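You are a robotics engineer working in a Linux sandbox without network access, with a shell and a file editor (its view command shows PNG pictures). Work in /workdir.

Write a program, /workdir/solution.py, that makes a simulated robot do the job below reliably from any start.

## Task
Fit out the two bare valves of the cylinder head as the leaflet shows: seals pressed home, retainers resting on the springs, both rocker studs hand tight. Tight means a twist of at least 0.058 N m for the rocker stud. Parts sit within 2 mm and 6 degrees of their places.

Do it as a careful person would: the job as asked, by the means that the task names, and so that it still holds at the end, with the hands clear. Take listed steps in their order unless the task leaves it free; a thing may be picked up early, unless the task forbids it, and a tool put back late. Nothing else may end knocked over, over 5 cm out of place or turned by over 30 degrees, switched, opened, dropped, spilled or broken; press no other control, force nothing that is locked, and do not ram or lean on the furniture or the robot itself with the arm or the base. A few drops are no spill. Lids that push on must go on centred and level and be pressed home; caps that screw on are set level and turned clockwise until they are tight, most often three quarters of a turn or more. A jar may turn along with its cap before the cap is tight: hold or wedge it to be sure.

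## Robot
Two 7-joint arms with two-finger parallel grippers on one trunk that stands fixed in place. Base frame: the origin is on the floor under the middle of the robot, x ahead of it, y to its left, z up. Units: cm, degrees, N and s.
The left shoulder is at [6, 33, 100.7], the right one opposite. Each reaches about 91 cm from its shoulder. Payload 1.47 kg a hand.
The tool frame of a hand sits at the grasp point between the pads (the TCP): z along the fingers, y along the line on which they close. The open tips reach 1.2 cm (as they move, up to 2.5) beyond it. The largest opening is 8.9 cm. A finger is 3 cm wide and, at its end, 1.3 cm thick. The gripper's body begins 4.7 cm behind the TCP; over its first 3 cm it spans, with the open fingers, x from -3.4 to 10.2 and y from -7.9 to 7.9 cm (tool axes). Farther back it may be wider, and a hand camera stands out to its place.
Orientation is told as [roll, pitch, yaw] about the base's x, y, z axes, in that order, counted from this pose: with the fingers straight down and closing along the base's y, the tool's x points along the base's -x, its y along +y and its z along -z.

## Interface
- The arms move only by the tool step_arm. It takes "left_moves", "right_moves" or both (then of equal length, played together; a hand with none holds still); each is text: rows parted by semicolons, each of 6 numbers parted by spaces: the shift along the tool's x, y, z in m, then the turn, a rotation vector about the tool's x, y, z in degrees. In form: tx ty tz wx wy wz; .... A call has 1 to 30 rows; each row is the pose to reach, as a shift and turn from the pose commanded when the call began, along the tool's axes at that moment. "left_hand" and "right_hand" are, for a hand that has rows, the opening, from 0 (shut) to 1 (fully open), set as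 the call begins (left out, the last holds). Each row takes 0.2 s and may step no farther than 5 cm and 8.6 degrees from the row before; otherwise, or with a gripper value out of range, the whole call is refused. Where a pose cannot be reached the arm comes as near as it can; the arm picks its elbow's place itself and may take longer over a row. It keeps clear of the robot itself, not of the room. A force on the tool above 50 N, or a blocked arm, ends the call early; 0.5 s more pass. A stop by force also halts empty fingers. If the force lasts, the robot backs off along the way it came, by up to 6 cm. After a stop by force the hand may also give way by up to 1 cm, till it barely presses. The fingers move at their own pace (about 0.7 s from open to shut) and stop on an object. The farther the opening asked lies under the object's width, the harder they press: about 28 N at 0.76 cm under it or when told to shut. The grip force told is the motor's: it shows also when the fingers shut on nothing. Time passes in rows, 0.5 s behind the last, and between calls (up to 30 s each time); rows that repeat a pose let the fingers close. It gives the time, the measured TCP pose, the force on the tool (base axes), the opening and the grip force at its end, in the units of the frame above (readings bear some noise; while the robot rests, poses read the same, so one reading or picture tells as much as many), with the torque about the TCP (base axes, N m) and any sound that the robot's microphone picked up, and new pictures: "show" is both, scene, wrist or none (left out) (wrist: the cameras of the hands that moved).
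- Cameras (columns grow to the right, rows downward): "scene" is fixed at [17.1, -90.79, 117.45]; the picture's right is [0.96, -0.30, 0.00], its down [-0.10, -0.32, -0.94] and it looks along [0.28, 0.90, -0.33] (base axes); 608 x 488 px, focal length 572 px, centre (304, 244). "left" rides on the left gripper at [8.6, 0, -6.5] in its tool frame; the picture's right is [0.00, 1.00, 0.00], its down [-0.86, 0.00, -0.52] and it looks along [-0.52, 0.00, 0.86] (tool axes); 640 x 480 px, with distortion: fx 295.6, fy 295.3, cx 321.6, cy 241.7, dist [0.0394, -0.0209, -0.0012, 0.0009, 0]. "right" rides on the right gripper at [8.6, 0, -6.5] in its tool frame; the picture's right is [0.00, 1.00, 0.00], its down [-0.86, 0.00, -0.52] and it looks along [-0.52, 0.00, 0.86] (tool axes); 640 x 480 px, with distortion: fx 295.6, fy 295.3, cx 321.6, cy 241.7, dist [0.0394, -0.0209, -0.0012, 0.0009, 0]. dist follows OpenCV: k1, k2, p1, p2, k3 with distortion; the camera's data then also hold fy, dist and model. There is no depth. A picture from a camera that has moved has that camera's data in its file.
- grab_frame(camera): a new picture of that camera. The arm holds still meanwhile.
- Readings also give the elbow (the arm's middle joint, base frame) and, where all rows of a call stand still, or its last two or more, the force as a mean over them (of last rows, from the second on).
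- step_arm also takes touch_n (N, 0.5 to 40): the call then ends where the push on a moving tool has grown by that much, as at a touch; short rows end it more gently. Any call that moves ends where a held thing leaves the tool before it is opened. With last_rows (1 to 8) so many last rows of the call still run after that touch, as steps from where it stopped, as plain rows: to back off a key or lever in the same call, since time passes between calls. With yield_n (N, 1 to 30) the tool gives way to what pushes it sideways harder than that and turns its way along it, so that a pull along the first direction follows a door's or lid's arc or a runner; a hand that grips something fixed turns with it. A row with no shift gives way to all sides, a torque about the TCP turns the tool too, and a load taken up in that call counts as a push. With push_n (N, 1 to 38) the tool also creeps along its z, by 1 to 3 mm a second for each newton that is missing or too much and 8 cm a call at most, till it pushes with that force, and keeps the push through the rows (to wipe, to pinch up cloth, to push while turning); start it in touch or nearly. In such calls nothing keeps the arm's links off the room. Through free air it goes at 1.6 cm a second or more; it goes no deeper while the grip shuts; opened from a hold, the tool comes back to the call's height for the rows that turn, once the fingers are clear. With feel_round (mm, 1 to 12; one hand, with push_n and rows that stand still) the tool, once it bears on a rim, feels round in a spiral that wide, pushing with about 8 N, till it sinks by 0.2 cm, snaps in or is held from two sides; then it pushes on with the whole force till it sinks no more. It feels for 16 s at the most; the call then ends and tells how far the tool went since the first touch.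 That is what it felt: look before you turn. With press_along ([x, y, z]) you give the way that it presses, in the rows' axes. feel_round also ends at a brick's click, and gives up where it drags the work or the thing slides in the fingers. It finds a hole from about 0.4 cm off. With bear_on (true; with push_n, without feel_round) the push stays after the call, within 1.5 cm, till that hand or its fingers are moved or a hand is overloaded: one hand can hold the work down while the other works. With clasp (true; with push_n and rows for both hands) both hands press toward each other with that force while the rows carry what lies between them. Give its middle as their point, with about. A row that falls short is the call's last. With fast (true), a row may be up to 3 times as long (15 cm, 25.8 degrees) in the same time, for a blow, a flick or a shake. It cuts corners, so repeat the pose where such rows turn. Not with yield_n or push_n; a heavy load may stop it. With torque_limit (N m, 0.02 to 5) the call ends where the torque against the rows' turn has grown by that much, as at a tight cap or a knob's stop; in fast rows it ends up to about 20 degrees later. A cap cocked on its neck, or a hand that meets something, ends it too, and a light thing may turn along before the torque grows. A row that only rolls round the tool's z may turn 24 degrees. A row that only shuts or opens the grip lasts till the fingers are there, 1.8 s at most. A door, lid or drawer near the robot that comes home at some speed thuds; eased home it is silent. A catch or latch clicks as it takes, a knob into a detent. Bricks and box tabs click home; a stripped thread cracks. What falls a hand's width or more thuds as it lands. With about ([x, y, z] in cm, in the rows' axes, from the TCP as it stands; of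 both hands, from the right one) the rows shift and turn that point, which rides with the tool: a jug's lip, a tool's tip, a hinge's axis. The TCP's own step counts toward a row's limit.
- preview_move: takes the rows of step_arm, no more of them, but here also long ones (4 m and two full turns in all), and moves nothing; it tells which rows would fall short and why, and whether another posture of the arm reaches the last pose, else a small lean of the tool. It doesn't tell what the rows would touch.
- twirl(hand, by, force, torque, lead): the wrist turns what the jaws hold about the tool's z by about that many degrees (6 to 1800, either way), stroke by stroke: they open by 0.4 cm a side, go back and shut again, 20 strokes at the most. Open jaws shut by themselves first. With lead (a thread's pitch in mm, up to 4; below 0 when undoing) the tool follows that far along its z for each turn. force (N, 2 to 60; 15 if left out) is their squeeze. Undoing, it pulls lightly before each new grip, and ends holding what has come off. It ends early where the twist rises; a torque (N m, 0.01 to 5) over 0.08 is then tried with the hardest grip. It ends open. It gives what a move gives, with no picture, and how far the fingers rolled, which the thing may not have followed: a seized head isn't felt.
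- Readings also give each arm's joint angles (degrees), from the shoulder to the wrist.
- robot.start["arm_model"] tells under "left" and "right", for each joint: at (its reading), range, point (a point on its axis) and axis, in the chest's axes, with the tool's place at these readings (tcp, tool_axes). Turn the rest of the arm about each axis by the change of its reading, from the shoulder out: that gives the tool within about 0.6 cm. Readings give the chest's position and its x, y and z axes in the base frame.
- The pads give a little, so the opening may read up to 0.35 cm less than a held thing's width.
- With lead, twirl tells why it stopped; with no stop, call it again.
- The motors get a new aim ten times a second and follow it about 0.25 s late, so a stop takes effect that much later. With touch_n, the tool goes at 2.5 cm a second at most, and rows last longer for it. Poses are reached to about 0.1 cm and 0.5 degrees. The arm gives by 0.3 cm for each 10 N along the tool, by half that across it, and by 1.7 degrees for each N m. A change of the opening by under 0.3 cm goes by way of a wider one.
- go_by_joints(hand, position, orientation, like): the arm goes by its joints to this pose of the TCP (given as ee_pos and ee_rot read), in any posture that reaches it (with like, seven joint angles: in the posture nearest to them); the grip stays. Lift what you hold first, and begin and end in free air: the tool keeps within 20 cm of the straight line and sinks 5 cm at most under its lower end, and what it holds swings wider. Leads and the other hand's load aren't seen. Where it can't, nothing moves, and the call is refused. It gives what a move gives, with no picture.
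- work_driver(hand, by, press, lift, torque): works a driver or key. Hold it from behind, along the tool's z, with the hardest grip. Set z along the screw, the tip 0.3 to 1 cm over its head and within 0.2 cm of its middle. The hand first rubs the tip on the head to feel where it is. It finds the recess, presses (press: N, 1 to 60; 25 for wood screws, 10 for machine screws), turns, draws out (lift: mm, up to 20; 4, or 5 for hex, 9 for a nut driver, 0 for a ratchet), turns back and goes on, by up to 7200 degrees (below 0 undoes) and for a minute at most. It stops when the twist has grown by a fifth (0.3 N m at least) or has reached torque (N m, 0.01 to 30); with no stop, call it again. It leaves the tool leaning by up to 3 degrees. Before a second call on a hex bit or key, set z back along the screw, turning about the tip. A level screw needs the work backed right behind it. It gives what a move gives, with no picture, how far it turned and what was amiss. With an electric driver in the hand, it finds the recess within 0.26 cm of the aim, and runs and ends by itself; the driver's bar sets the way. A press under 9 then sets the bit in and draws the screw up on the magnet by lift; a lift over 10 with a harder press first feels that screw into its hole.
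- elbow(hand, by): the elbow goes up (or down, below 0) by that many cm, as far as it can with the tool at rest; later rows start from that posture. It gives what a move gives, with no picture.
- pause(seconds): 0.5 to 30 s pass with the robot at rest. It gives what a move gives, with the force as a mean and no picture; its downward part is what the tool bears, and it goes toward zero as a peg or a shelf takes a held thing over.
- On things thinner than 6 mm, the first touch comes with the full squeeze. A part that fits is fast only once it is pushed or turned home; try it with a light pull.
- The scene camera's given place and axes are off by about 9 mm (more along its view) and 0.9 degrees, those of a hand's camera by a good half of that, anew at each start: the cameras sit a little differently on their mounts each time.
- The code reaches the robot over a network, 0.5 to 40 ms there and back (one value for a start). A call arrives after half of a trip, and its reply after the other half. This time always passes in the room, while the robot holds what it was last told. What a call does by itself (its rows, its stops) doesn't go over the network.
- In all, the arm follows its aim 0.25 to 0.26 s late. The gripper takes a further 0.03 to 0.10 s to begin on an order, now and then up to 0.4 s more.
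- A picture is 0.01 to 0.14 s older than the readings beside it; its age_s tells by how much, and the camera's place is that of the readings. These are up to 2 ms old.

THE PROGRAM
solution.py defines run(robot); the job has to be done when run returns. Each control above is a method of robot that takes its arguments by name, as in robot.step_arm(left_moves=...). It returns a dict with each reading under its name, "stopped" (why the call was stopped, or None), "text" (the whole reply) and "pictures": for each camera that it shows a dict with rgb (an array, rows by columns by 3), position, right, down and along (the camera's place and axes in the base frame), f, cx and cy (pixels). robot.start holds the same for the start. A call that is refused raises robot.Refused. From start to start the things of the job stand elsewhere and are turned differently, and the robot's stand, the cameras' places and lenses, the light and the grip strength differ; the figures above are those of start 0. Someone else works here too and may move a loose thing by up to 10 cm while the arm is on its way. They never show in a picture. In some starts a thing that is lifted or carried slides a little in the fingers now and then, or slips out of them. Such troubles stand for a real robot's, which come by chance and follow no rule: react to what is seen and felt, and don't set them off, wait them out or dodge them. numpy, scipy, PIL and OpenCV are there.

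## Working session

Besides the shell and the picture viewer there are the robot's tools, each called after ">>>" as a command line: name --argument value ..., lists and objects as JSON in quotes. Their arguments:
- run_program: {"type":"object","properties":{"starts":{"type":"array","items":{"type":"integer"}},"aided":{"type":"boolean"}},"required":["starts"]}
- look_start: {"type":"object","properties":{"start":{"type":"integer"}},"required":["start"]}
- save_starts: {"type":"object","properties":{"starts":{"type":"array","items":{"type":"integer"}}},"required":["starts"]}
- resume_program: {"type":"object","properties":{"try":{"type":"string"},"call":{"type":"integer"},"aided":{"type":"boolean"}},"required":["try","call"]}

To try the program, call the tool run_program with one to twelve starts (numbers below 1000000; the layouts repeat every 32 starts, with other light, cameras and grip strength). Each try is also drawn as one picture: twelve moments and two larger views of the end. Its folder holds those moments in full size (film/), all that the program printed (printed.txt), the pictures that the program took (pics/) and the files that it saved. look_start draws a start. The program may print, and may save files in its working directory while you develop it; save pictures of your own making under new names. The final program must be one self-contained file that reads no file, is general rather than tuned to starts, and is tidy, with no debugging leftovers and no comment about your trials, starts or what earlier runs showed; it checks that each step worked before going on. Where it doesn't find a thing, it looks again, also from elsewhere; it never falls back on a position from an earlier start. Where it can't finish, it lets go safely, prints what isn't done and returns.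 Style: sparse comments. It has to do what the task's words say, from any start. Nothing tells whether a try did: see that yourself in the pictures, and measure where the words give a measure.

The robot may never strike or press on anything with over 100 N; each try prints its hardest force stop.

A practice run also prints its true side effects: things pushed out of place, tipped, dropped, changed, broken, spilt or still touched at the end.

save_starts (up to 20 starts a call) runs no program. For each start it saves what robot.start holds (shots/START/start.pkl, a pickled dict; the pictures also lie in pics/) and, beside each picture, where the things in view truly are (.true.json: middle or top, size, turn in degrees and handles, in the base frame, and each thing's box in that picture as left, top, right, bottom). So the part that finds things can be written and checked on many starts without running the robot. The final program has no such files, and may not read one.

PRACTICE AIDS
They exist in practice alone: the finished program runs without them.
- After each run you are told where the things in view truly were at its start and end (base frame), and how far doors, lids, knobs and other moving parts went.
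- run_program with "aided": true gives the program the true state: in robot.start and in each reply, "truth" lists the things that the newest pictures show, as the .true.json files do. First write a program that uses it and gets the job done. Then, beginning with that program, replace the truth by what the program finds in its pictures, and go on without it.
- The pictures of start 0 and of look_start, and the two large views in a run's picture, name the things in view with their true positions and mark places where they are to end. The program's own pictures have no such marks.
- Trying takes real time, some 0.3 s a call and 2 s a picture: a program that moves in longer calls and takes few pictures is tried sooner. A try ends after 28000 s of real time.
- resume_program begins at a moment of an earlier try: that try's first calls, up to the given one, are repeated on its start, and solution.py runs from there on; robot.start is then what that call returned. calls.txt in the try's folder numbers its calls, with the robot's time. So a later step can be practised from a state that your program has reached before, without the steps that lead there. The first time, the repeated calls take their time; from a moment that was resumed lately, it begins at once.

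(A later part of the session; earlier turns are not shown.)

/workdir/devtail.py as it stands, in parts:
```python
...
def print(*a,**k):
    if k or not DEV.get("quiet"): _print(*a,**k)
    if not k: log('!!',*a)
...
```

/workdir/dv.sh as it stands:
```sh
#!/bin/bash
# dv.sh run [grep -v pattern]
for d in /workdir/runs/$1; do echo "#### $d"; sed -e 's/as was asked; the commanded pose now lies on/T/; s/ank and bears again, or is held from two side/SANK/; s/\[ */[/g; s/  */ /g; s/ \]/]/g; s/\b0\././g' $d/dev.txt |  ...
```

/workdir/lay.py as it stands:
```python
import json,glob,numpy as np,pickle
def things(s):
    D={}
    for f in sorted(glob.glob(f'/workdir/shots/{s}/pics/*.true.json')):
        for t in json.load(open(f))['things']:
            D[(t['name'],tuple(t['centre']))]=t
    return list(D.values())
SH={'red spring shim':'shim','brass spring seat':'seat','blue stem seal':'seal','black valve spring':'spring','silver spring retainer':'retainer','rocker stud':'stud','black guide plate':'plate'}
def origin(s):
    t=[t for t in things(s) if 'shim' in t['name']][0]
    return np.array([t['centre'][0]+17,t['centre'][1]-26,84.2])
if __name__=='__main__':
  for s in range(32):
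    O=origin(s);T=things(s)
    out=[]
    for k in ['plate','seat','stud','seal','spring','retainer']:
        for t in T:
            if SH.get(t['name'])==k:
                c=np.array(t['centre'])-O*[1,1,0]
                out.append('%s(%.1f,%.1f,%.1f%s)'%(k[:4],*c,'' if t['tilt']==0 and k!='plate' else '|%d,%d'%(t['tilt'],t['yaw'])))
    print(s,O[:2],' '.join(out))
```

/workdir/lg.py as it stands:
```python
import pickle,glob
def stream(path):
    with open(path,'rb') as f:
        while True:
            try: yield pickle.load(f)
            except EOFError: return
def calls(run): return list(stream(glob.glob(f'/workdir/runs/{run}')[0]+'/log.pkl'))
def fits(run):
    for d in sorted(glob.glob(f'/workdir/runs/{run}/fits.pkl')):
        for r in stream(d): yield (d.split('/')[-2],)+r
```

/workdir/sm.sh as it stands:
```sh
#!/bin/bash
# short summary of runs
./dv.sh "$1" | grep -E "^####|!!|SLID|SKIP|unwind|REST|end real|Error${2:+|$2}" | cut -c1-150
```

```bash
cd /workdir; ./sm.sh '033_*' | grep -v "^####.*287" | awk '/start291/{s=1} /start300/{s=0} !s' | cut -c1-140
```

```text
#### /workdir/runs/033_start261
280 546 plan == seal [-9.1 .6 -10.4] left b32 e0.9/-.2 c16.4(8.0,5.4,1.0) t32 gap1.3 way5 REST [-16. 38. -10.]
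354 726 !! the spring slipped from the fingers
440 955 end real 1477 cpu 211
#### /workdir/runs/033_start265
 39 105 !! a stud is not where it was
122 267 plan == stud [-21.6 -18.6 -10.4] left b90 e1.0/.0 c17.2(4.7,2.9,.3) t20 gap0.7 way2 REST [-16. 38. -10.]
138 329 plan == stud [-15.9 38. -10.4] right b52 e4.0/-.4 c8.2(2.3,4.0,1.5) t44 gap1.3 way2 REST [-16. -37. -8.]
413 917 !! the spring slipped from the fingers
441 1016 SLID .77 [-.05 -.04 -.05] 2
481 1083 end real 1603 cpu 313
#### /workdir/runs/033_start270
127 289 SLID .91 [.03 .07 .22] 2
483 956 end real 1266 cpu 161
#### /workdir/runs/033_start271
332 691 plan == seal [-10.5 7.8 -10.3] left b105 e0.7/.3 c13.2(.9,2.1,.2) t15 gap1.3 way5 REST [-16. 38. -10.]
441 943 end real 1706 cpu 289
#### /workdir/runs/033_start280
 47 115 SLID .52 [.11 .01 -.35] 8
 48 116 SLID .53 [.06 .01 -.37] 0
285 550 plan == seal [-9. -8.6 -10.4] left b38 e1.1/.3 c13.0(5.4,4.5,1.2) t38 gap1.3 way5 REST [-16. 38. -10.]
295 582 SLID .72 [-.31 .07 -.1] 5
314 614 plan == seal [-22.1 3.6 -10.5] left b122 e-.1/.7 c18.7(1.8,5.5,1.2) t57 gap0.7 way2 REST [-16. 38. -10.]
322 660 SLID .67 [.01 .18 -.1] 98
350 750 !! the fingers met something on their way to the seal
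365 790 plan == seal [-17.3 40.8 -10.5] left b142 e0.4/.2 c21.0(6.6,1.3,3.3) t37 gap1.3 way2 REST [-16. 38. -10.]
375 836 !! the seal slipped from the fingers
393 886 plan == seal [-17.7 37.4 -10.5] left b142 e0.4/.2 c21.1(6.6,1.4,3.3) t37 gap1.3 way2 REST [-16. 38. -10.]
486 1116 !! the retainer slipped from the fingers
515 1198 !! the retainer slipped from the fingers
555 1293 end real 2099 cpu 444
#### /workdir/runs/033_start282
328 690 plan == seal [-10.8 2.2 -10.3] left b114 e1.2/.1 c13.5(.9,2.0,.4) t24 gap1.3 way5 REST [-16. 38. -10.]
352 797 SLID .91 [.26 .04 .01] 3
353 798 SLID .94 [.28 .04 -.01] 0
423 920 end real 1701 cpu 292
302 612 plan == seal [-12.7 -17.2 -10.3] left b122 e2.0/.5 c21.9(4.4,4.5,3.2) t34 gap0.7 way5 REST [-16. 38. -10.]
325 724 !! the seal is not where it was
348 788 plan == seal [-15.9 38.9 -10.3] left b105 e1.2/.2 c16.2(1.1,.6,1.2) t14 gap1.3 way2 REST [-16. 38. -10.]
395 942 SLID .90 [. .04 -.44] 0
415 991 !! the right spring is not in its place
547 1388 !! not done: fit the right seal, fit the right spring, fit the left retainer, fit the right retainer
547 1388 end real 3831 cpu 2159
#### /workdir/runs/033_start300
 48 120 SLID .57 [.02 .02 -.06] 3
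105 208 plan == stud [-10.2 .9 -10.4] right b122 e2.0/-.0 c15.3(3.9,2.2,.7) t25 gap1.3 way5 REST [-16. 38. -10.]
120 269 plan == stud [-15.9 38.1 -10.4] left b52 e4.0/-.4 c7.4(2.3,3.4,1.4) t44 gap1.3 way2 REST [-16. 38. -8.]
340 696 plan == seal [-9.4 -.8 -10.4] left b38 e1.1/.3 c13.7(5.4,5.0,1.2) t38 gap1.3 way5 REST [-16. 38. -10.]
349 727 SLID .90 [-.54 .08 -.12] 4
428 870 end real 1002 cpu 131
#### /workdir/runs/033_start311
107 221 plan == stud [-23.9 7.2 -10.4] right b38 e4.4/-.8 c11.1(3.3,6.7,.7) t58 gap1.3 way2 REST [-16. -37. -8.]
322 639 plan == seal [-13.2 1.8 -10.3] left b114 e1.7/.1 c14.6(2.1,1.8,.6) t24 gap1.3 way2 REST [-16. 38. -10.]
344 738 SLID .90 [.5 .11 -.09] 3
345 740 SLID .85 [.43 .08 -.06] 1
361 774 !! the fingers missed the spring
416 914 !! the retainer slipped from the fingers
471 1035 end real 1548 cpu 228
```

```bash
cd /workdir; ./dv.sh '033_start311' 'hex|stroke|placed|low' | grep -n -B8 -A12 -E "missed|held up" | cut -c1-160 | head -70; cat runs/033_start311/printed.txt | tail
```

```text
57-344 738 held seal h3 s0.77 d [.02 .02 -.04] at [-.03 3.16 6.19] l0.7 ERR [.08 -.04 -.07] l1
58-344 738 SLID .90 [.5 .11 -.09] 3
59-345 740 held seal h3 s0.77 d [.02 .01 -.04] at [-.45 3.09 6.23] l2.2 ERR [.03 -.02 -.03] l2
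60-345 740 SLID .85 [.43 .08 -.06] 1
61-354 759 plan == spring [-22.9 -16.2 -8.7] left b0 e3.4/.0 c0.2(.0,.0,.1) t0 gap1.3 way2 
62-356 765 pick spring h3 s0.98 d [-.02 .04 -.01] at [-22.9 -16.18 -11.21] l0.1 ERR [-.01 .03 .03] l0
63-358 769 pick off [. .05 -.1] False
64-359 770 grip .00/3.10 21.3 [.1, -.3, .5]
65:361 774 !! the fingers missed the spring
66-376 811 survey [2, 2, 12, 11, 3, 1, 3, 4, 14, 11, 2, 4] [65.43 6.09 84.15] ring1.02 ring0.90 iner0.52 iner0.49
67-376 811 plan == spring [-23.9 -23.4 -8.7] left b0 e3.4/.0 c0.5(.0,.0,.1) t0 gap1.3 way2 
68-381 848 pick spring h3 s1.03 d [.01 .01 -.01] at [-23.88 -23.41 -11.21] l0.7 ERR [.01 .07 .03] l0
69-384 853 pick off [.07 .06 .] False
70-385 854 grip 3.17/3.10 28.0 [-.4, .4, -.7]
71-388 860 held spring h5 s0.92 d [-.06 .04 -.05] at [-.05 8.18 6.38] l0.8 ERR [-.03 .05 -.08] l1
72-394 872 plan == spring [-26.2 2.1 -8.7] left b0 e3.4/.0 c0.3(.0,.0,.3) t0 gap1.3 way2 
73-396 877 pick spring h0 s0.93 d [.02 .05 -.01] at [-26.18 2.16 -11.2] l0.4 ERR [.04 .06 .04] l0
74-399 881 pick off [-.02 -.02 -.02] False
75-400 883 grip 3.12/3.10 27.9 [-.9, .1, .1]
76-403 889 held spring h3 s0.96 d [-.05 -.05 -.06] at [-.09 3.23 6.31] l0.5 ERR [-.08 -.04 -.05] l0
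77-409 900 plan == retainer [-17. -4.9 -8.4] left b0 e0.4/.0 c0.5(.0,.2,.3) t0 gap1.3 way2 
the fingers missed the spring
the retainer slipped from the fingers
```

```bash
cd /workdir; cat > t49.py <<'E'
from lg import *
import sys,glob,numpy as np
from lay import origin
for d in sorted(glob.glob('runs/'+sys.argv[1])):
    run=d[5:];s=int(run.split('start')[1]);o=origin(s%32)
    for n,name,kw,r in calls(run):
        st=r.get('stopped') or ''
        if st and ('limit' in st or 'blocked' in st or 'above' in st):
            side='left' if 'left_moves' in kw else 'right'
            print(run,n,r['t'],side,np.round(r[side+'_ee_pos']-o,1),r[side+'_ee_rot'],r[side+'_finger_gap'],r[side+'_force'],{k:v for k,v in kw.items() if 'moves' not in k},st[:200])
E
NB=1 python3 t49.py '033_*'; ./dv.sh '033_start311' 'hex|stroke|placed|low' | sed -n '/^107 /,/^13[0-9] /p' | cut -c1-160; ./dv.sh '033_start311' 'hex|stroke|placed|low' | sed -n '/^322 /,/^344 /p' | cut -c1-160
```

```text
033_start280 348 746.2 left [-16.   39.6  -6.3] [1.6, 52.4, -54.8] 3.01 [0.7, -0.2, 0.0] {'touch_n': 3} stopped in row 3 (left hand): the arm was blocked (hand on something outside); the commanded pose is now the measured one
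033_start280 349 747.7 left [-15.6  39.6  -6.5] [2.9, 52.2, -53.8] 3.01 [0.9, 0.4, 0.2] {'touch_n': 3} stopped in row 5 (left hand): the arm was blocked (hand on something outside); the commanded pose is now the measured one
033_start311 352 757.2 left [-2.2  2.9  2.9] [-1.9, -42.5, 10.6] 1.74 [-0.9, -0.3, 1.6] {'touch_n': 16} stopped in row 1 (left hand): the force on the tool passed its limit at 50 N (the readings are from after the stop); the commanded pose is now the measured one
107 221 plan == stud [-23.9 7.2 -10.4] right b38 e4.4/-.8 c11.1(3.3,6.7,.7) t58 gap1.3 way2 REST [-16. -37. -8.]
114 244 pick stud h5 s0.81 d [-.09 -.01 .] at [-21.14 7.18 -9.95] l98.1 ERR [-.04 -.04 .03] l96
117 249 pick off [.04 -.03 .08] False
118 250 grip .95/.86 28.1 [.1, .0, -.7]
122 258 held stud h0 s0.52 d [.09 . -.09] at [-16.17 -37.03 -9.22] l0.4 ERR [.15 -.04 -.09] l2
124 262 put down [-.04 .05 -.] T [-.2 .1 .08] l2
126 265 plan == stud [-16. -37. -8.3] left b18 e4.5/-.2 c1.6(.3,.8,.2) t18 gap1.3 way2 
131 277 pick stud h2 s0.95 d [-.28 .13 -.] at [-16.31 -36.83 -11.2] l0.1 ERR [-.11 .07 .02] l0
322 639 plan == seal [-13.2 1.8 -10.3] left b114 e1.7/.1 c14.6(2.1,1.8,.6) t24 gap1.3 way2 REST [-16. 38. -10.]
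324 672 pick seal h4 s1.04 d [-.11 .01 .] at [-14.02 1.76 -10.3] l92.5 ERR [-.08 -.02 -.03] l90
326 676 pick off [.04 .04 .08] False
327 677 grip 1.75/1.74 27.7 [.2, -.3, -1.4]
330 683 held seal h0 s0.99 d [-. -.03 -.02] at [-16.15 37.15 -8.2] l89.9 ERR [.05 -.01 -.1] l88
332 686 put down [-.08 -.1 -.] T [-.2 . .04] l88
334 689 plan == seal [-16.1 37.9 -10.3] left b38 e-.1/-.7 c9.1(2.6,3.4,2.8) t52 gap1.3 way2 
337 726 pick seal h1 s0.99 d [-.21 .1 -.] at [-16.29 37.26 -10.34] l89.6 ERR [.01 -. -.04] l90
340 731 pick off [.01 -.05 -.11] False
341 732 grip 1.71/1.74 27.3 [-.2, .2, -.4]
344 738 held seal h3 s0.77 d [.02 .02 -.04] at [-.03 3.16 6.19] l0.7 ERR [.08 -.04 -.07] l1
```

```bash
cd /workdir; ./dv.sh '033_start280' 'hex|stroke|placed|low' | sed -n '/^285 /,/^420 /p' | cut -c1-160; ./dv.sh '033_start287' 'hex|stroke|placed|low' | sed -n '/^302 /,/^38[0-9] /p' | cut -c1-160
```

```text
285 550 plan == seal [-9. -8.6 -10.4] left b38 e1.1/.3 c13.0(5.4,4.5,1.2) t38 gap1.3 way5 REST [-16. 38. -10.]
288 567 pick seal h3 s0.99 d [-.03 .03 .01] at [-9.05 -8.61 -11.17] l0.7 ERR [.04 -.01 .07] l0
290 572 pick off [.04 .03 -.1] False
291 573 grip 1.71/1.74 28.0 [.2, .3, .6]
295 582 held seal h0 s0.52 d [-.06 .02 .] at [-16.01 37.98 -9.11] l0.4 ERR [-.01 -.02 .03] l1
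295 582 SLID .72 [-.31 .07 -.1] 5
297 585 put down [.09 .07 -.02] T [.3 .1 .06] l4
299 589 plan == seal [-15.9 38.1 -10.5] left b0 e0.1/.0 c2.0(.6,.8,.6) t0 gap1.3 way2 
301 593 pick seal h0 s1.09 d [.17 -.03 .01] at [-15.74 38.04 -11.19] l0.0 ERR [-.04 -.06 .05] l0
303 598 pick off [.04 -.1 -.04] False
304 598 grip 1.81/1.74 27.9 [.3, -.1, .6]
307 605 held seal h2 s0.93 d [.01 -.01 .01] at [-.05 7.93 6.33] l0.6 ERR [.06 .03 -.03] l0
314 614 plan == seal [-22.1 3.6 -10.5] left b122 e-.1/.7 c18.7(1.8,5.5,1.2) t57 gap0.7 way2 REST [-16. 38. -10.]
316 648 pick seal h2 s0.84 d [.04 .04 .] at [-22.1 3.66 -9.73] l179.7 ERR [-. .06 .03] l180
318 652 pick off [-.01 .04 .04] False
319 653 grip 1.71/1.74 27.7 [-.1, .4, -.1]
322 660 held seal h0 s0.54 d [. .03 .04] at [-15.97 37.25 -8.35] l89.8 ERR [.03 .09 .06] l90
322 660 SLID .67 [.01 .18 -.1] 98
324 663 put down [-.16 .16 1.1] T [-.1 . 1.24] l82
343 706 survey [2, 2, 10, 9, 1, 1, 3, 2, 9, 13, 3, 1] [60.39 6.02 84.17] seal0.95 ring0.91 ring0.80 iner0.51 iner0.49
343 706 plan == seal [-17.2 40.6 -10.3] left b38 e-.1/-.7 c9.6(2.6,3.6,2.7) t51 gap1.3 way2 
346 742 pick seal h0 s1.16 d [-.03 -.01 .] at [-17.67 41.22 -10.32] l91.4 ERR [-.06 . -.04] l90
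349 748 pick off [1.04 -.03 1.76] True
350 750 !! the fingers met something on their way to the seal
365 790 survey [4, 3, 15, 13, 5, 6, 7, 4, 12, 11, 5, 2] [60.41 6.01 84.17] seal0.90 ring0.86 ring0.83 iner0.50 iner0.47
365 790 plan == seal [-17.3 40.8 -10.5] left b142 e0.4/.2 c21.0(6.6,1.3,3.3) t37 gap1.3 way2 REST [-16. 38. -10.]
369 827 pick seal h0 s0.60 d [-.04 -.05 .] at [-17.32 40.75 -9.72] l179.3 ERR [-.11 .14 -.16] l90
372 832 pick off [.1 .09 .] False
373 833 grip 1.75/1.74 27.6 [-.3, -.4, .9]
375 836 !! the seal slipped from the fingers
393 886 survey [6, 4, 14, 11, 3, 2, 5, 2, 15, 15, 4, 5] [60.43 6.01 84.18] seal0.71 ring0.86 ring0.85 iner0.49 iner0.48
393 886 plan == seal [-17.7 37.4 -10.5] left b142 e0.4/.2 c21.1(6.6,1.4,3.3) t37 gap1.3 way2 REST [-16. 38. -10.]
397 927 pick seal h0 s0.98 d [-.05 .06 -.01] at [-17.74 37.48 -9.75] l179.8 ERR [-.03 .08 .01] l180
399 931 pick off [-.01 .1 .04] False
400 932 grip 1.75/1.74 27.7 [-.9, .1, -1.1]
403 938 held seal h0 s0.99 d [-.01 .09 -.1] at [-16.05 38.93 -8.45] l89.9 ERR [.15 -.01 -.15] l90
405 941 put down [-.08 .06 .13] T [-.2 .1 .34] l90
407 945 plan == seal [-16.1 38.1 -10.3] right b38 e-.1/-.7 c8.9(2.6,3.8,1.9) t52 gap1.3 way2 
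411 980 pick seal h0 s1.05 d [.08 .1 .] at [-16. 38.9 -10.31] l91.8 ERR [.2 -.04 -.04] l90
414 985 pick off [. .01 .1] False
415 986 grip 1.76/1.74 27.3 [.3, -.2, .0]
418 992 held seal h5 s1.03 d [. .02 -.05] at [-.09 3.29 6.32] l0.5 ERR [.12 -.11 -.04] l2
426 1005 plan == spring [-22.4 -16.3 -8.7] left b0 e3.4/.0 c0.5(.0,.0,.1) t0 gap1.3 way2 
432 1026 pick spring h2 s0.84 d [. -.06 .] at [-22.37 -16.37 -11.21] l0.5 ERR [.03 -.05 .03] l0
435 1032 pick off [-.02 .01 .] False
436 1034 grip 3.18/3.10 27.4 [-.3, .3, .6]
440 1045 held spring h5 s0.89 d [-.12 .08 -.03] at [-.14 8.01 6.1] l1.0 ERR [.01 -.01 -.06] l1
445 1052 plan == spring [-22.4 10.2 -8.7] left b0 e3.4/.0 c0.4(.0,.0,.3) t0 gap1.3 way2 
448 1056 pick spring h0 s1.05 d [.07 .08 -.01] at [-22.32 10.27 -11.21] l0.0 ERR [.08 .07 .03] l0
452 1062 pick off [-.1 -.01 .] False
453 1063 grip 3.20/3.10 27.5 [.3, .7, .5]
456 1068 held spring h4 s0.82 d [-.01 -.01 -.05] at [-.11 3.24 6.33] l1.2 ERR [-.08 -.11 -.13] l0
462 1080 plan == retainer [-17. -4.9 -8.5] left b0 e0.4/.0 c0.6(.0,.3,.3) t7 gap1.3 way2 
464 1085 pick retainer h2 s0.53 d [.02 .05 .] at [-16.97 -4.86 -8.92] l0.9 ERR [.03 .05 -.05] l0
467 1090 pick off [-. .01 .03] False
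468 1092 grip 3.02/3.02 27.7 [-.2, -1.1, -.2]
472 1097 held retainer h5 s0.73 d [-.01 .04 -.03] at [-.12 8.02 6.38] l0.9 ERR [-.01 .11 -.05] l1
477 1102 plan == retainer [-16.5 -15.1 -9.1] left b0 e0.4/.0 c0.7(.0,.4,.3) t0 gap1.3 way2 
480 1107 pick retainer h3 s0.63 d [-.01 .02 -.] at [-16.53 -15.06 -9.6] l0.6 ERR [.06 .04 -.03] l0
483 1112 pick off [.01 -.09 .02] False
484 1113 grip 3.00/3.02 27.9 [.0, -.8, .3]
486 1116 !! the retainer slipped from the fingers
503 1155 survey [3, 2, 15, 11, 4, 1, 5, 4, 15, 13, 4, 3] [60.45 6.01 84.21] iner1.20
503 1155 plan == retainer [-11.1 -8.6 -10.7] left b18 e0.6/.6 c3.4(.5,2.2,.4) t18 gap1.3 way5 
508 1187 pick retainer h3 s1.01 d [.1 -.02 .01] at [-11.05 -8.63 -11.19] l1.0 ERR [.15 -.03 -.02] l0
513 1195 pick off [.04 .01 -.22] True
514 1196 grip 3.07/3.02 28.0 [.1, .3, 2.6]
515 1198 !! the retainer slipped from the fingers
533 1238 survey [2, 2, 11, 9, 2, 1, 4, 2, 10, 14, 4, 2] [60.46 6.01 84.21] iner1.18
533 1238 plan == retainer [-10.7 -5.3 -10.7] left b18 e0.5/.1 c3.8(.9,2.2,.4) t18 gap1.3 way5 
537 1266 pick retainer h3 s1.09 d [.02 .03 .] at [-10.73 -5.22 -11.2] l1.6 ERR [.08 -.03 -.02] l0
540 1272 pick off [.04 -.16 -.13] True
541 1273 grip 3.07/3.02 28.2 [.4, -.5, 2.4]
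544 1279 held retainer h3 s0.60 d [-.01 .03 -.02] at [-.22 3.27 6.54] l0.5 ERR [.08 -.03 .11] l1
555 1293 end real 2099 cpu 444
302 612 plan == seal [-12.7 -17.2 -10.3] left b122 e2.0/.5 c21.9(4.4,4.5,3.2) t34 gap0.7 way5 REST [-16. 38. -10.]
304 644 pick seal h3 s1.18 d [.05 -.02 .01] at [-13.25 -16.8 -10.34] l87.4 ERR [-.02 .03 -.01] l90
306 648 pick off [-.02 .01 -.01] False
307 649 grip 1.79/1.74 28.7 [.2, -.7, .0]
311 658 held seal h0 s1.01 d [.06 .04 -.05] at [-15.17 38. -8.4] l90.4 ERR [.09 .01 -.] l92
313 661 put down [-.02 -.05 .28] T [-. -.1 .34] l92
315 665 plan == seal [-16. 37.9 -10.3] right b25 e-.2/-.7 c8.7(1.2,5.5,1.7) t65 gap1.3 way2 
319 700 right hand would fall short: row 4, 5, 6, 7 (row 4: the arm would meet the other arm; short by 9.7 cm and 8.0 degrees; another posture of the arm reache
320 700 right hand would fall short: row 4, 5, 6 (row 4: the arm would meet the other arm; short by 9.7 cm and 8.0 degrees; no clear posture reaches the last po
320 700 plan == seal [-16. 37.9 -10.3] right b58 e0.6/.0 c14.5(4.2,3.4,3.1) t32 gap1.3 way2 
325 724 pick seal h0 s0.98 d [.1 .88 -.] at [-15.18 38.81 -10.33] l90.6 ERR [.08 .03 -.04] l90
325 724 !! the seal is not where it was
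348 788 survey [4, 2, 11, 15, 5, 4, 2, 2, 11, 10, 3, 1] [50.51 -9.03 84.18] seal0.87 ring0.98 ring0.67 iner0.51 iner0.50
348 788 plan == seal [-15.9 38.9 -10.3] left b105 e1.2/.2 c16.2(1.1,.6,1.2) t14 gap1.3 way2 REST [-16. 38. -10.]
350 822 pick seal h0 s0.99 d [.01 .03 .01] at [-15.19 38.88 -10.34] l90.2 ERR [.07 .09 -.04] l90
353 827 pick off [.02 -. -.06] False
354 828 grip 1.79/1.74 28.2 [.2, -.4, .3]
357 834 held seal h0 s0.81 d [.11 .05 .09] at [-16.32 37.61 -8.17] l90.4 ERR [.1 .04 .02] l90
359 837 put down [-.04 -.09 .43] T [-.2 -.1 .44] l90
361 841 plan == seal [-16. 37.9 -10.3] left b38 e0.0/-.8 c12.2(3.9,3.7,1.8) t52 gap1.3 way2 
363 874 pick seal h0 s1.10 d [.08 -.08 -.] at [-16.5 37.33 -10.34] l90.0 ERR [.04 .04 -.04] l90
367 880 pick off [. -.09 -.05] False
368 881 grip 1.79/1.74 27.0 [.5, .3, -.9]
371 887 held seal h4 s0.89 d [. -.01 -.05] at [.04 3.28 6.09] l0.7 ERR [.15 .08 -.07] l1
377 900 plan == spring [-23.9 -11.7 -8.7] left b6 e3.4/.1 c1.1(.1,.8,.2) t6 gap1.3 way2 
380 908 pick spring h2 s0.98 d [-.02 -.02 -.] at [-23.96 -11.75 -11.22] l0.7 ERR [-.04 -.03 .02] l0
```

```bash
cd /workdir; cat x7.py; cat build.py; cat dev.py | head -90; ./dv.sh '033_start311' 'hex|stroke' | sed -n '/^344 /,/^354 /p' | cut -c1-170; sed -n 268,274p src/g_job.py
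```

```text
del STEPS[6:]
import glob,sys
def source(upto='z',dev=True):
    s=''.join(open(f).read() for f in sorted(glob.glob('/workdir/src/*.py')) if f.split('/')[-1][0]<=upto).rstrip()+'\n'
    if not dev: s=''.join(l for l in s.splitlines(True) if '#DEV' not in l)
    return s
def load(upto='z'):
    open('/workdir/main.py','w').write(source(upto)+'\ndef log(*a): print(*a)\ndef record(*a): pass\n')
    import main
    return main
if __name__=='__main__':
    if sys.argv[1:2]==['final']: open('/workdir/solution.py','w').write(source(dev=False))
    else:
        extra=''.join(open(f).read() for f in sys.argv[1:])
        open('/workdir/solution.py','w').write("import os\nos.environ['OMP_NUM_THREADS']=os.environ['OPENBLAS_NUM_THREADS']='1'\n"+source()+open('/workdir/devtail.py').read()+extra)
import numpy as np, pickle, os, time, json
from scipy.spatial.transform import Rotation as Rot
R0=np.diag([-1.,1,-1])
def rpy(r,p,y): return Rot.from_euler('xyz',[r,p,y],degrees=True).as_matrix()@R0
LOG=[]
def save():
    pickle.dump(LOG,open('log.pkl','wb'))
class Arm:
    def __init__(s,robot,side):
        s.r=robot;s.side=side
        s.p=np.array(robot.start[side+'_ee_pos']);s.R=rpy(*robot.start[side+'_ee_rot'])
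    def rec(s,o,tag):
        S=s.side
        LOG.append(dict(tag=tag,side=S,p=s.p.copy(),R=s.R.copy(),o={k:v for k,v in o.items() if k not in('text','pictures')},pic=o.get('pictures',{}).get(S),scene=o.get('pictures',{}).get('scene')))
        print(len(LOG)-1,tag,np.round(s.p,2),o[S+'_ee_pos'],o[S+'_ee_rot'],o['stopped'],o['t'],'F',o[S+'_force'],'g',o[S+'_finger_gap'],o[S+'_finger_force'],np.round(o[S+'_joint angles']).astype(int),'%.1f'%(time.time()-T0))
    def go(s,p,R=None,hand=None,tag='',step=4,hold=1,**kw):
        p=np.array(p,float); R=s.R if R is None else R
        d=s.R.T@(p-s.p); w=Rot.from_matrix(s.R.T@R).as_rotvec(degrees=True)
        n=int(max(1,np.ceil(np.linalg.norm(d)/step),np.ceil(np.linalg.norm(w)/8)))
        rows=['%.5f %.5f %.5f %.3f %.3f %.3f'%(*(d*k/n/100),*(w*k/n)) for k in list(range(1,n+1))+[n]*hold]
        a={s.side+'_moves':';'.join(rows)}
        if hand is not None:a[s.side+'_hand']=hand
        o=s.r.step_arm(**a,**kw)
        s.p=p;s.R=R
        if o['stopped'] or np.linalg.norm(o[s.side+'_ee_pos']-p)>0.6: print('RESYNC',p,[x for x in o['text'].split('\n') if not x.startswith(('left','right','chest','t:'))]);s.sync(o)
        s.rec(o,tag)
        return o
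    def sync(s,o):
        s.p=np.array(o[s.side+'_ee_pos']);s.R=rpy(*o[s.side+'_ee_rot'])
    def look(s,target,dist,yaw,pitch,roll=0,zmin=0,ang=0,**kw):
        R=Rot.from_euler('z',yaw,degrees=True).as_matrix()@rpy(roll,pitch,0)
        a=np.radians(31.2+ang); ray=R@[-np.sin(a),0,np.cos(a)]
        p=np.array(target)-ray*dist-R@[8.6,0,-6.5]
        if p[2]<zmin: p=p-ray*(zmin-p[2])/-ray[2]
        return s.go(p,R,show='wrist',**kw)
T0=time.time()
def yt(y,t): return Rot.from_euler('z',y,degrees=True).as_matrix()@rpy(0,t,0)
def ext(g): return np.sqrt(5.5**2-(g/2-.9)**2)-3.004
def extra(o): return [x for x in o['text'].split('\n') if not x.startswith(('left','right','chest','t:','pictures'))]
def tr(o,name):
    print('   TRUTH',[(t['centre'],t.get('yaw'),t.get('tilt')) for t in o.get('truth',[]) if name in t['name']])
344 738 held seal h3 s0.77 d [.02 .02 -.04] at [-.03 3.16 6.19] l0.7 ERR [.08 -.04 -.07] l1
344 738 SLID .90 [.5 .11 -.09] 3
345 740 held seal h3 s0.77 d [.02 .01 -.04] at [-.45 3.09 6.23] l2.2 ERR [.03 -.02 -.03] l2
345 740 SLID .85 [.43 .08 -.06] 1
347 742 low [-.11 -.05 4.74] [.1, .1, -.6] T [-.6 -.12 4.81] l2
349 744 low [-.12 .03 4.07] T [-.4, .0, .4] T [-.6 -.01 4.11] l2
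350 750 low [.37 .39 3.22] SANK [-.1, -1.0, 1.1] T [-.09 .28 3.31] l3
351 756 low [.5 .09 .56] SANK [-.1, -1.4, .3] T [.03 .08 .61] l4
352 757 low [.52 .05 .11] at 50 N (the readings are from after the stop [-.9, -.3, 1.6] T [.03 -.02 .21] l1
354 759 placed seal h4 s0.97 d [.01 -.03 .11] at [.02 3.19 1.16] l0.5 ERR [.01 -.01 .] l0
        arm, grip, access = carry.arm, carry.grip, carry.pick
        position, axes = grip.pose(carry.part, access.spin)
        seen = self.sharpen(part, self.travel(arm, (position + access.empty[-1], axes), gap=access.gap, look=True))
        self.loose[self.loose.index(part)], self.fresh = seen, False
        taken = carry.part.within(part.position, part.axes).moved(seen.position, seen.axes)
        position, axes = hand_pose(carry.part.within(position, axes), axes, taken)
        way = [(position + offset, axes) for offset in access.empty[:0:-1]]
```

```bash
cd /workdir; cat > t50.py <<'E'
import glob,re,sys,numpy as np
v=lambda s:np.array([float(x) for x in s.split()])
for d in sorted(glob.glob('runs/0[23]*')):
    if d[5:8]<'026':continue
    try: L=open(d+'/dev.txt').read().split('\n')
    except: continue
    for i,l in enumerate(L):
        if ' plan ' in l: plan=l
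        if 'SLID' in l and 'held' in L[i-1]:
            h=L[i-1]
            try:
                b=re.findall(r'\[([^\]]*)\]',h); dd,at,err=map(v,b[:3]); sh=v(re.findall(r'\[([^\]]*)\]',l)[0])
            except: continue
            true=dd-err
            print(d[5:].replace('_start','_'),h.split()[3],re.search(r' s([\d.]+)',h)[1],l.split('SLID')[1].split()[0],re.search(r' t(\d+)',plan)[0],'true',np.round(true,2),'slid',sh,'e0 %.2f e1 %.2f'%(np.hypot(*err[:2]),np.hypot(*(sh-true)[:2])), 'WORSE' if np.hypot(*(sh-true)[:2])>np.hypot(*err[:2])+.1 else 'better' if np.hypot(*(sh-true)[:2])<np.hypot(*err[:2])-.1 else '')
E
python3 t50.py | sed -e 's/\[ */[/g; s/  */ /g; s/ \]/]/g; s/\b0\././g'; grep -n "^def fit" -A42 src/d_see.py
```

```text
026_33 seat .41 .60 t0 true [-.45 -.44 .46] slid [-.11 -.09 -.47] e0 .57 e1 .49 
026_39 seat .57 .64 t0 true [-.43 -.47 .44] slid [-.18 -.14 -.41] e0 .57 e1 .41 better
026_42 seat .49 .60 t0 true [-.51 .48 .41] slid [-.02 .01 -1.04] e0 .62 e1 .68 
026_42 seat .59 .68 t0 true [-.54 .47 .4] slid [-.37 .37 -.85] e0 .57 e1 .20 better
026_42 seat .59 .76 t37 true [-.23 .22 -.26] slid [-.03 .03 -.6] e0 .48 e1 .28 better
027_122 seal .75 1.00 t32 true [-.03 .08 .01] slid [-.29 -.04 -.78] e0 .08 e1 .29 WORSE
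027_129 seat 1.12 1.19 t0 true [.02 -.11 .02] slid [.04 -.62 -.54] e0 .03 e1 .51 WORSE
027_138 guide .74 .85 t18 true [.06 . -.08] slid [.1 -.01 -.19] e0 .06 e1 .04 
027_138 stud .79 .82 t17 true [.12 -.03 .08] slid [.16 .05 .07] e0 .06 e1 .09 
027_138 seal .98 1.07 t25 true [.03 -.02 .03] slid [.06 . .08] e0 .04 e1 .04 
027_138 seal 1.02 1.10 t25 true [.09 -.02 .04] slid [.03 -. -.02] e0 .04 e1 .06 
027_138 spring .74 .85 t5 true [-.08 -.01 .01] slid [.11 -.13 -.13] e0 .09 e1 .22 WORSE
027_152 seal .50 .61 t57 true [.02 .01 .06] slid [.02 -.04 -.03] e0 .03 e1 .05 
027_152 seal .88 1.08 t57 true [-.13 .06 .06] slid [.12 -.02 -.13] e0 .17 e1 .26 
027_152 seal .86 1.06 t57 true [-.1 .02 -.02] slid [.2 -.03 -.13] e0 .11 e1 .30 WORSE
027_152 seal .91 1.15 t57 true [.06 .08 .05] slid [. -. -.23] e0 .10 e1 .10 
028_137 spring .54 .67 t57 true [. -.01 -.1] slid [-.08 -.37 -.26] e0 .06 e1 .37 WORSE
028_137 spring .54 .68 t57 true [.03 -.1 -.13] slid [.08 .28 -.29] e0 .04 e1 .38 WORSE
028_137 spring .52 .63 t57 true [.01 -.05 -.16] slid [. .37 -.29] e0 .02 e1 .42 WORSE
028_140 seal .47 .51 t44 true [.03 .17 .03] slid [.04 -.1 .] e0 .24 e1 .27 
028_146 seal 1.03 1.09 t25 true [-.04 .06 -.05] slid [-. . -.02] e0 .08 e1 .07 
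028_146 seal 1.02 1.08 t25 true [. -.01 -.1] slid [-.01 .01 -.01] e0 .01 e1 .02 
028_146 seal 1.03 1.07 t24 true [.02 .14 .07] slid [. . -.08] e0 .10 e1 .14 
028_151 seal .70 .82 t65 true [-.06 -.02 .01] slid [.16 .48 -.26] e0 .09 e1 .55 WORSE
028_151 seal .72 .82 t65 true [.03 -.04 -.03] slid [.16 .53 -.22] e0 .09 e1 .58 WORSE
028_151 retainer .71 .77 t18 true [-.02 .02 -.22] slid [-.05 .25 -.42] e0 .16 e1 .23 
028_151 retainer .68 .75 t18 true [.02 .02 -.24] slid [-.05 .22 -.41] e0 .15 e1 .21 
028_158 seal .97 1.06 t12 true [-.08 -.06 .09] slid [-.06 -.03 .15] e0 .02 e1 .04 
028_158 seal .99 1.05 t12 true [-.05 -.02 .11] slid [-.06 -.03 .13] e0 .04 e1 .01 
030_196 spring .87 .96 t12 true [-.04 .01 .1] slid [-.08 -.01 .03] e0 .05 e1 .04 
030_196 spring .87 .94 t12 true [-.01 .04 .11] slid [-.08 -.01 .] e0 .09 e1 .09 
030_196 retainer .61 .68 t5 true [.01 .08 -.05] slid [-.16 .18 -.26] e0 .06 e1 .20 WORSE
030_202 stud .54 .63 t17 true [.11 .29 -1.37] slid [.25 .3 -.25] e0 .12 e1 .14 
030_202 stud .58 .64 t17 true [-1.66 .63 .82] slid [-.05 .04 -.04] e0 1.81 e1 1.71 
030_202 stud .51 .71 t17 true [-1.63 .64 .82] slid [-.24 .11 -.02] e0 1.85 e1 1.49 better
030_210 guide .86 .97 t37 true [-.31 -.04 .05] slid [-.27 -.04 -.04] e0 .09 e1 .04 
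030_210 guide .86 .96 t37 true [-.29 .01 .] slid [-.29 -.03 -.06] e0 .04 e1 .04 
030_210 stud .78 .90 t38 true [-.03 -.04 -.22] slid [.05 -.27 -.93] e0 .08 e1 .24 WORSE
030_210 stud .76 .86 t38 true [.03 -.12 -.21] slid [.03 -.29 -.95] e0 .17 e1 .17 
030_210 stud .80 .87 t38 true [.03 -.11 -.28] slid [.14 .04 -.39] e0 .13 e1 .19 
030_210 seal .74 .80 t14 true [-.18 -.09 -.01] slid [-.46 -.34 -.48] e0 .26 e1 .38 WORSE
030_212 guide .87 .95 t32 true [.02 .05 .18] slid [. .01 -.3] e0 .08 e1 .04 
030_212 guide .57 .67 t11 true [-.18 . -.01] slid [.06 .01 -.84] e0 .02 e1 .24 WORSE
030_212 guide .35 .42 t11 true [-.26 .04 -.04] slid [-.41 -.01 -.14] e0 .08 e1 .16 
030_212 guide .61 .68 t11 true [-.2 .01 .02] slid [-.28 -.02 -.11] e0 .04 e1 .09 
030_212 stud .43 .78 t11 true [-1.48 .28 1.] slid [-.78 .09 .36] e0 1.31 e1 .73 better
030_212 stud .51 .53 t11 true [-1.61 .27 .73] slid [-.09 .05 .05] e0 1.54 e1 1.54 
030_212 stud .52 .82 t11 true [-1.34 .27 1.08] slid [-.73 .1 .39] e0 .95 e1 .63 better
030_212 stud .52 .77 t11 true [-.99 -1.77 1.55] slid [-.15 -.36 .38] e0 1.76 e1 1.64 better
030_212 stud .81 .85 t37 true [-.02 .04 .16] slid [-.17 .06 .09] e0 .01 e1 .15 WORSE
030_214 seal .87 .94 t0 true [.05 .01 .12] slid [-.05 -.02 .08] e0 .21 e1 .10 better
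030_214 seal .86 .93 t0 true [-.03 .01 .15] slid [-.04 -.02 .08] e0 .14 e1 .03 better
030_214 seal .73 .93 t0 true [.01 .05 .22] slid [.02 .01 .24] e0 .21 e1 .04 better
030_214 spring .58 .88 t0 true [.19 -.17 -.55] slid [.04 -.07 -.65] e0 .04 e1 .18 WORSE
030_220 seal .88 .96 t52 true [-.08 -.02 -.03] slid [.35 .06 -.12] e0 .09 e1 .44 WORSE
030_220 seal .85 .93 t52 true [-.16 -.02 -.09] slid [.35 .06 -.11] e0 .15 e1 .52 WORSE
031_224 stud .78 .91 t38 true [.2 -.12 -.11] slid [.26 -.1 -.53] e0 .35 e1 .06 better
031_224 stud .80 .94 t38 true [.14 -.08 -.11] slid [.23 -.09 -.84] e0 .24 e1 .09 better
031_239 stud .91 .97 t38 true [.03 -.01 -.01] slid [.1 -.08 -.54] e0 .04 e1 .10 
031_239 seal .92 1.02 t52 true [-.07 .05 -.06] slid [-.04 -.1 -.51] e0 .08 e1 .15 
031_241 stud .63 .66 t18 true [.05 . -.01] slid [-.17 .11 -.6] e0 .02 e1 .25 WORSE
031_248 seal .90 .98 t38 true [.07 .03 .02] slid [-.29 -.17 -.22] e0 .06 e1 .41 WORSE
031_248 seal .49 .66 t57 true [-.18 -.04 -.1] slid [.23 .24 -.25] e0 .12 e1 .50 WORSE
031_250 retainer .56 .63 t21 true [.01 .04 -.03] slid [-.19 -.22 -.36] e0 .05 e1 .33 WORSE
031_250 retainer .54 .61 t21 true [-.05 .06 -.02] slid [-.24 -.29 -.42] e0 .11 e1 .40 WORSE
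032_259 shim .70 .76 t0 true [-.05 .01 .26] slid [-.15 .2 .07] e0 .21 e1 .21 
032_269 stud .86 .92 t38 true [-.05 -.02 -.06] slid [-.04 -.16 -.51] e0 .04 e1 .14 
032_275 stud .75 .82 t38 true [-.1 .14 -.12] slid [.08 .17 -.58] e0 .11 e1 .18 
033_265 spring .63 .77 t22 true [-.03 -.08 -.12] slid [-.05 -.04 -.05] e0 .07 e1 .04 
033_270 stud .84 .91 t24 true [-.04 .01 -.05] slid [.03 .07 .22] e0 .04 e1 .09 
033_280 guide .32 .52 t6 true [.12 -.05 -.14] slid [.11 .01 -.35] e0 .06 e1 .06 
033_280 guide .32 .53 t6 true [.1 .06 -.23] slid [.06 .01 -.37] e0 .21 e1 .06 better
033_280 seal .52 .72 t38 true [-.05 .04 -.03] slid [-.31 .07 -.1] e0 .02 e1 .26 WORSE
033_280 seal .54 .67 t57 true [-.03 -.06 -.02] slid [.01 .18 -.1] e0 .09 e1 .24 WORSE
033_282 seal .83 .91 t45 true [.01 -.02 .08] slid [.26 .04 .01] e0 .01 e1 .26 WORSE
033_282 seal .86 .94 t45 true [-.04 -.06 .05] slid [.28 .04 -.01] e0 .06 e1 .34 WORSE
033_287 spring .61 .90 t6 true [.07 .15 -.42] slid [. .04 -.44] e0 .07 e1 .13 
033_291 guide .34 .54 t5 true [.01 -.02 -.05] slid [.01 -.01 -.27] e0 .08 e1 .01 
033_291 guide .39 .57 t5 true [.05 . -.08] slid [-. -.02 -.25] e0 .02 e1 .05 
033_300 guide .49 .57 t6 true [.09 .03 -.05] slid [.02 .02 -.06] e0 .03 e1 .07 
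033_300 seal .67 .90 t38 true [-.13 .06 .02] slid [-.54 .08 -.12] e0 .09 e1 .41 WORSE
033_311 seal .77 .90 t52 true [-.06 .06 .03] slid [.5 .11 -.09] e0 .09 e1 .56 WORSE
033_311 seal .77 .85 t52 true [-.01 .03 -.01] slid [.43 .08 -.06] e0 .04 e1 .44 WORSE
106:def fit(part, sights, play, others=(), basis=np.eye(3), colour=0.6, stages=4):
107-    """The pose near the part's that the sights support best.
108-
109-    The play is how far it may shift (cm) and turn (degrees) along and about the axes of the basis.
110-    """
111-    play = np.array(play) * ([1] * 3 + [np.pi / 180] * 3)
112-    scale = np.kron(np.eye(2), basis.T) * play[:, None]
113-    random = np.random.default_rng(0)
114-    gone, spread = np.zeros(6), np.eye(6)
115-    part = Part(part.shape, part.position, part.axes)
116-    for stage in range(stages + 1):
117-        models = [(sight, model) for sight in sights if (model := sight.model(part, others))]
118-        if not models:
119-            return part
120-        length = sum(model[4] for _, model in models)
121-
122-        def rate(changes, level):
123-            return sum(sight.rate(part.shape, model, changes @ scale, level) for sight, model in models) / length
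124-
125-        if stage == stages:
126-            part.edge_score, tone = rate(np.zeros((1, 6)), 0)[:, 0]
127-            part.score = part.edge_score + colour * tone
128-            return part
129-        mean = np.zeros(6)
130-        for _ in range(3):
131-            tries = mean + random.standard_normal((160, 6)) @ np.linalg.cholesky(spread + 1e-5 * np.eye(6)).T
132-            blur = np.mean([np.tensordot((tries[:20] - mean) @ scale, m[1][:, ::5], 1).std() for _, m in models])
133-            edges, colours = rate(tries, 0 if stage == stages - 1 else np.searchsorted([1.2, 3], blur))
134-            best = tries[np.argsort(0.008 * ((tries + gone) ** 2).sum(1) - edges - colour * colours)[:16]]
135-            spread = 0.25 * spread + 0.75 * (best - mean).T @ (best - mean) / 16
136-            mean = best.mean(0)
137-        gone, change = gone + mean, mean @ scale
138-        part = Part.around(part.shape, part.middle + change[:3], turn(change[3:]) @ part.axes)
139-
140-
141-def likeliest(parts):
142-    return max(parts, key=lambda part: part.score)
143-
144-
145-def ground(x, y):
146-    """The height of the table, the rack or the deck."""
147-    return np.select([(np.abs(x - RACK_X) < 2.8) & (beyond(y, -27.6, 29) < 0), (x > -4.6) & (np.abs(y) < 24)],
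148-                     [RACK_TOP, 0], TABLE)
```

```bash
cd /workdir; cat devtail.py | head -90; sed -n 1,75p src/b_view.py
```

```text
import pickle,time,traceback
cv2.setNumThreads(1)
class Logged:
    def __init__(s,robot):
        s._r=robot;s.start=robot.start;s.Refused=robot.Refused;s.n=0;s.last=robot.start;s.f=open('log.pkl','wb');s.truth={}
    def __getattr__(s,name):
        f=getattr(s._r,name)
        def call(**kw):
            s.n+=1
            o=f(**kw)
            if 't' in o: s.last=o
            pickle.dump((s.n,name,kw,{k:v for k,v in o.items() if k!='pictures'}),s.f);s.f.flush()
            return o
        return call
DEV={}
def log(*a):
    r=DEV['robot']
    if DEV.get('prev')==(r.n,str(a)): return
    DEV['prev']=r.n,str(a)
    with open('dev.txt','a') as f: print('%3d %4.0f'%(r.n,r.last['t']),*a,file=f)
_print=print
def print(*a,**k):
    if k or not DEV.get("quiet"): _print(*a,**k)
    if not k: log('!!',*a)
def flat(p): return p.shape.name,p.position,p.axes
def truth_near(p,goal=None):
    T=DEV['robot'].last.get('truth') or [];cal=DEV['job'].calibration
    c=p.middle if p.shape.round else p.place(np.array([1.1,0,.6]))
    T=[t for t in T if t['name'].endswith(p.shape.name)]
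    if not T: return None
    t=min(T,key=lambda t:norm(cal.to_head(np.array(t['centre']))[0]-c))
    o=DEV.get('origin',cal.state[:3])
    if goal: return 'T %s l%d'%(np.round(np.array(t['centre'])-o-(c-p.position)-goal.position,2),t['tilt'])
    return np.array(t['centre'])-o,t['tilt'],t['yaw'],c
def record(tag,view,prior,others,seen):
    t=truth_near(seen)
    log(tag,seen.shape.name,'h%d s%.2f'%(view.holes,seen.score),'d',np.round(seen.middle-prior.middle,2),'at',np.round(seen.position,2),'l%.1f'%seen.lean,*(['ERR',np.round(t[3]-t[0],2),'l%d'%t[1]] if t else []))
    with open('fits.pkl','ab') as f: pickle.dump((DEV['robot'].n,tag,view.__dict__,flat(prior),[flat(o) for o in others],flat(seen),t),f)
def describe(c):
    g=c.grip;tip=g.position+g.axes[:,2]*tip_reach(g.width)
    a=g.pose(c.part,c.pick.spin);b=g.pose(c.target.part,c.place.spin)
    return '== %s %s %s b%d e%.1f/%.1f c%.1f(%.1f,%.1f,%.1f) t%d gap%.1f way%d %s'%(c.part.shape.name,np.round(c.part.middle,1),c.arm.side,g.tilt,tip[2],tip[0],c.cost,g.cost,c.pick.cost,c.place.cost,angle(a[1][:,2],-Z),c.pick.gap-g.width,len(c.pick.empty),'' if c.target.kind==FINAL else 'REST %s'%np.round(c.target.part.middle))
def record_survey(views,job):
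    with open('surveys.pkl','ab') as f: pickle.dump((DEV['robot'].n,[v.__dict__ for v in views],[flat(p) for p in job.loose],[flat(p) for p in job.fitted.values()],job.calibration.__dict__),f)
def checkpoint(job):
    with open('states.pkl','ab') as f: pickle.dump((DEV['robot'].n,job.calibration.__dict__,[flat(p) for p in job.loose],{GOALS.index(g):flat(p) for g,p in job.fitted.items()},[STEPS.index(s) for s in job.done],job.active and job.active.side,len(job.surveys),DEV['robot'].start['arm_model'],DEV.get('origin')),f)
def restore(robot,run,n):
    import glob
    S={s.name:s for s in(SHIM,PLATE,SEAT,STUD,SEAL,SPRING,RETAINER)}
    with open(glob.glob('/workdir/runs/'+run+'/states.pkl')[0],'rb') as f:
        while (st:=pickle.load(f))[0]!=n: pass
    robot.start['arm_model']=st[7];job=Job(robot);job.calibration.__dict__.update(st[1])
    if st[8] is not None: DEV['origin']=st[8]
    job.loose=[Part(S[a],b,c) for a,b,c in st[2]];job.fitted={GOALS[k]:Part(S[a],b,c) for k,(a,b,c) in st[3].items()};job.done={STEPS[k] for k in st[4]};job.surveys=st[6]
    for a in job.arms:
        a.note(a.reply)
        if a.side==st[5]: job.active=a
    return job
_run=run;_init=Job.__init__
def init(self,robot): _init(self,robot);DEV['job']=self
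Job.__init__=init
def run(robot):
    DEV['robot']=r=Logged(robot);t0=time.time()
    for t in robot.start.get('truth') or []:
        if 'shim' in t['name'] and robot.start['t']==0: DEV['origin']=np.array([t['centre'][0]+17,t['centre'][1]-26,84.2])
    try: (DEV.get('main') or _run)(r)
    except Exception: print(traceback.format_exc())
    log('end real %.0f cpu %.0f'%(time.time()-t0,time.process_time()))
# ---------------------------------------------------------------- cameras

def dark_spots(rgb):
    """Centres and radii, in pixels, of the dark ellipses on an even ground."""
    grey = cv2.cvtColor(rgb, cv2.COLOR_RGB2GRAY).astype(np.float32)
    ground = cv2.morphologyEx(cv2.GaussianBlur(grey, (0, 0), 1), cv2.MORPH_CLOSE, np.ones((41, 41)))
    dark = (grey + 3 < 0.5 * (ground + 3)).astype(np.uint8)
    spots = []
    for outline in cv2.findContours(dark, cv2.RETR_LIST, cv2.CHAIN_APPROX_NONE)[0]:
        area = cv2.contourArea(outline)
        if not 8 <= len(outline) <= 160 or area < 6:
            continue
        (x, y), (w, h), slant = cv2.fitEllipse(outline)
        if not 0.88 < area / (np.pi * w * h / 4 + 1e-9) < 1.1 or min(w, h) < 0.3 * max(w, h):
            continue
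        r, x0, y0 = int(max(w, h) / 2 + 5), round(x), round(y)
        if not (r <= x0 < grey.shape[1] - r and r <= y0 < grey.shape[0] - r):
            continue
        rows, cols = np.mgrid[y0 - r:y0 + r + 1, x0 - r:x0 + r + 1]
        patch = grey[rows, cols]
        q = (cols - x + 1j * (rows - y)) * np.exp(-1j * np.radians(slant))
        core, edge, rim = ((q.real / (w / 2 + k)) ** 2 + (q.imag / (h / 2 + k)) ** 2 < 1
                           for k in (-0.2 * min(w, h), 2.2, 4))
        if not core.any():
            continue
        ring = patch[rim & ~edge]
        low, high = np.median(patch[core]), np.median(ring)
        if low >= 0.55 * high or np.percentile(ring, 5) < 0.6 * high:
            continue
        weight = np.clip((0.8 * high + 0.2 * low - patch) / (0.6 * (high - low)), 0, 1) * edge
        spots.append((np.average(cols, weights=weight), np.average(rows, weights=weight), max(w, h) / 2 + 0.5))
    return np.array(spots).reshape(-1, 3)


class View:
    """A hand camera's picture, with the places of the camera and of the tool."""

    def __init__(self, reply, side, reading):
        picture = reply["pictures"][side]
        self.side, self.rgb, self.gap = side, np.asarray(picture["rgb"]), reply[side + "_finger_gap"]
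        self.focal = np.array([picture["f"], picture.get("fy", picture["f"])])
        self.centre = np.array([picture["cx"], picture["cy"]])
        self.dist = np.array(picture.get("dist", np.zeros(5)), float)
        self.eye = np.array(picture["position"], float)
        self.axes = np.array([picture["right"], picture["down"], picture["along"]], float).T
        self.reading = self.tool = reading
        self.spots = dark_spots(self.rgb)

    def project(self, points):
        q = (points - self.eye) @ self.axes
        depth = np.maximum(q[..., 2], 0.1)
        x, y = q[..., 0] / depth, q[..., 1] / depth
        r = np.minimum(x * x + y * y, 2.2)
        k1, k2, p1, p2, _ = self.dist
        k = 1 + k1 * r + k2 * r * r
        return np.stack([x * k + 2 * p1 * x * y + p2 * (r + 2 * x * x),
                         y * k + p1 * (r + 2 * y * y) + 2 * p2 * x * y], -1) * self.focal + self.centre

    def rays(self, pixels):
        flat = ((np.reshape(pixels, (-1, 1, 2)) - self.centre) / self.focal).astype(float)
        flat = cv2.undistortPoints(flat, np.eye(3), self.dist)[:, 0]
        return unit(np.c_[flat, np.ones(len(flat))] @ self.axes.T)

    def on_level(self, pixels, height):
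        rays = self.rays(pixels)
        return self.eye + rays * ((height - self.eye[2]) / np.minimum(rays[:, 2], -1e-3))[:, None]

    def spot_size(self, points, radius):
        return radius * self.focal[0] / np.maximum((points - self.eye) @ self.axes[:, 2], 0.1)


def find_head(view):
    """Lets the dark spots vote for the head's place: (votes, x, y, z, yaw) in the base frame."""
    best = (0,)
    if len(view.spots) < 6:
```

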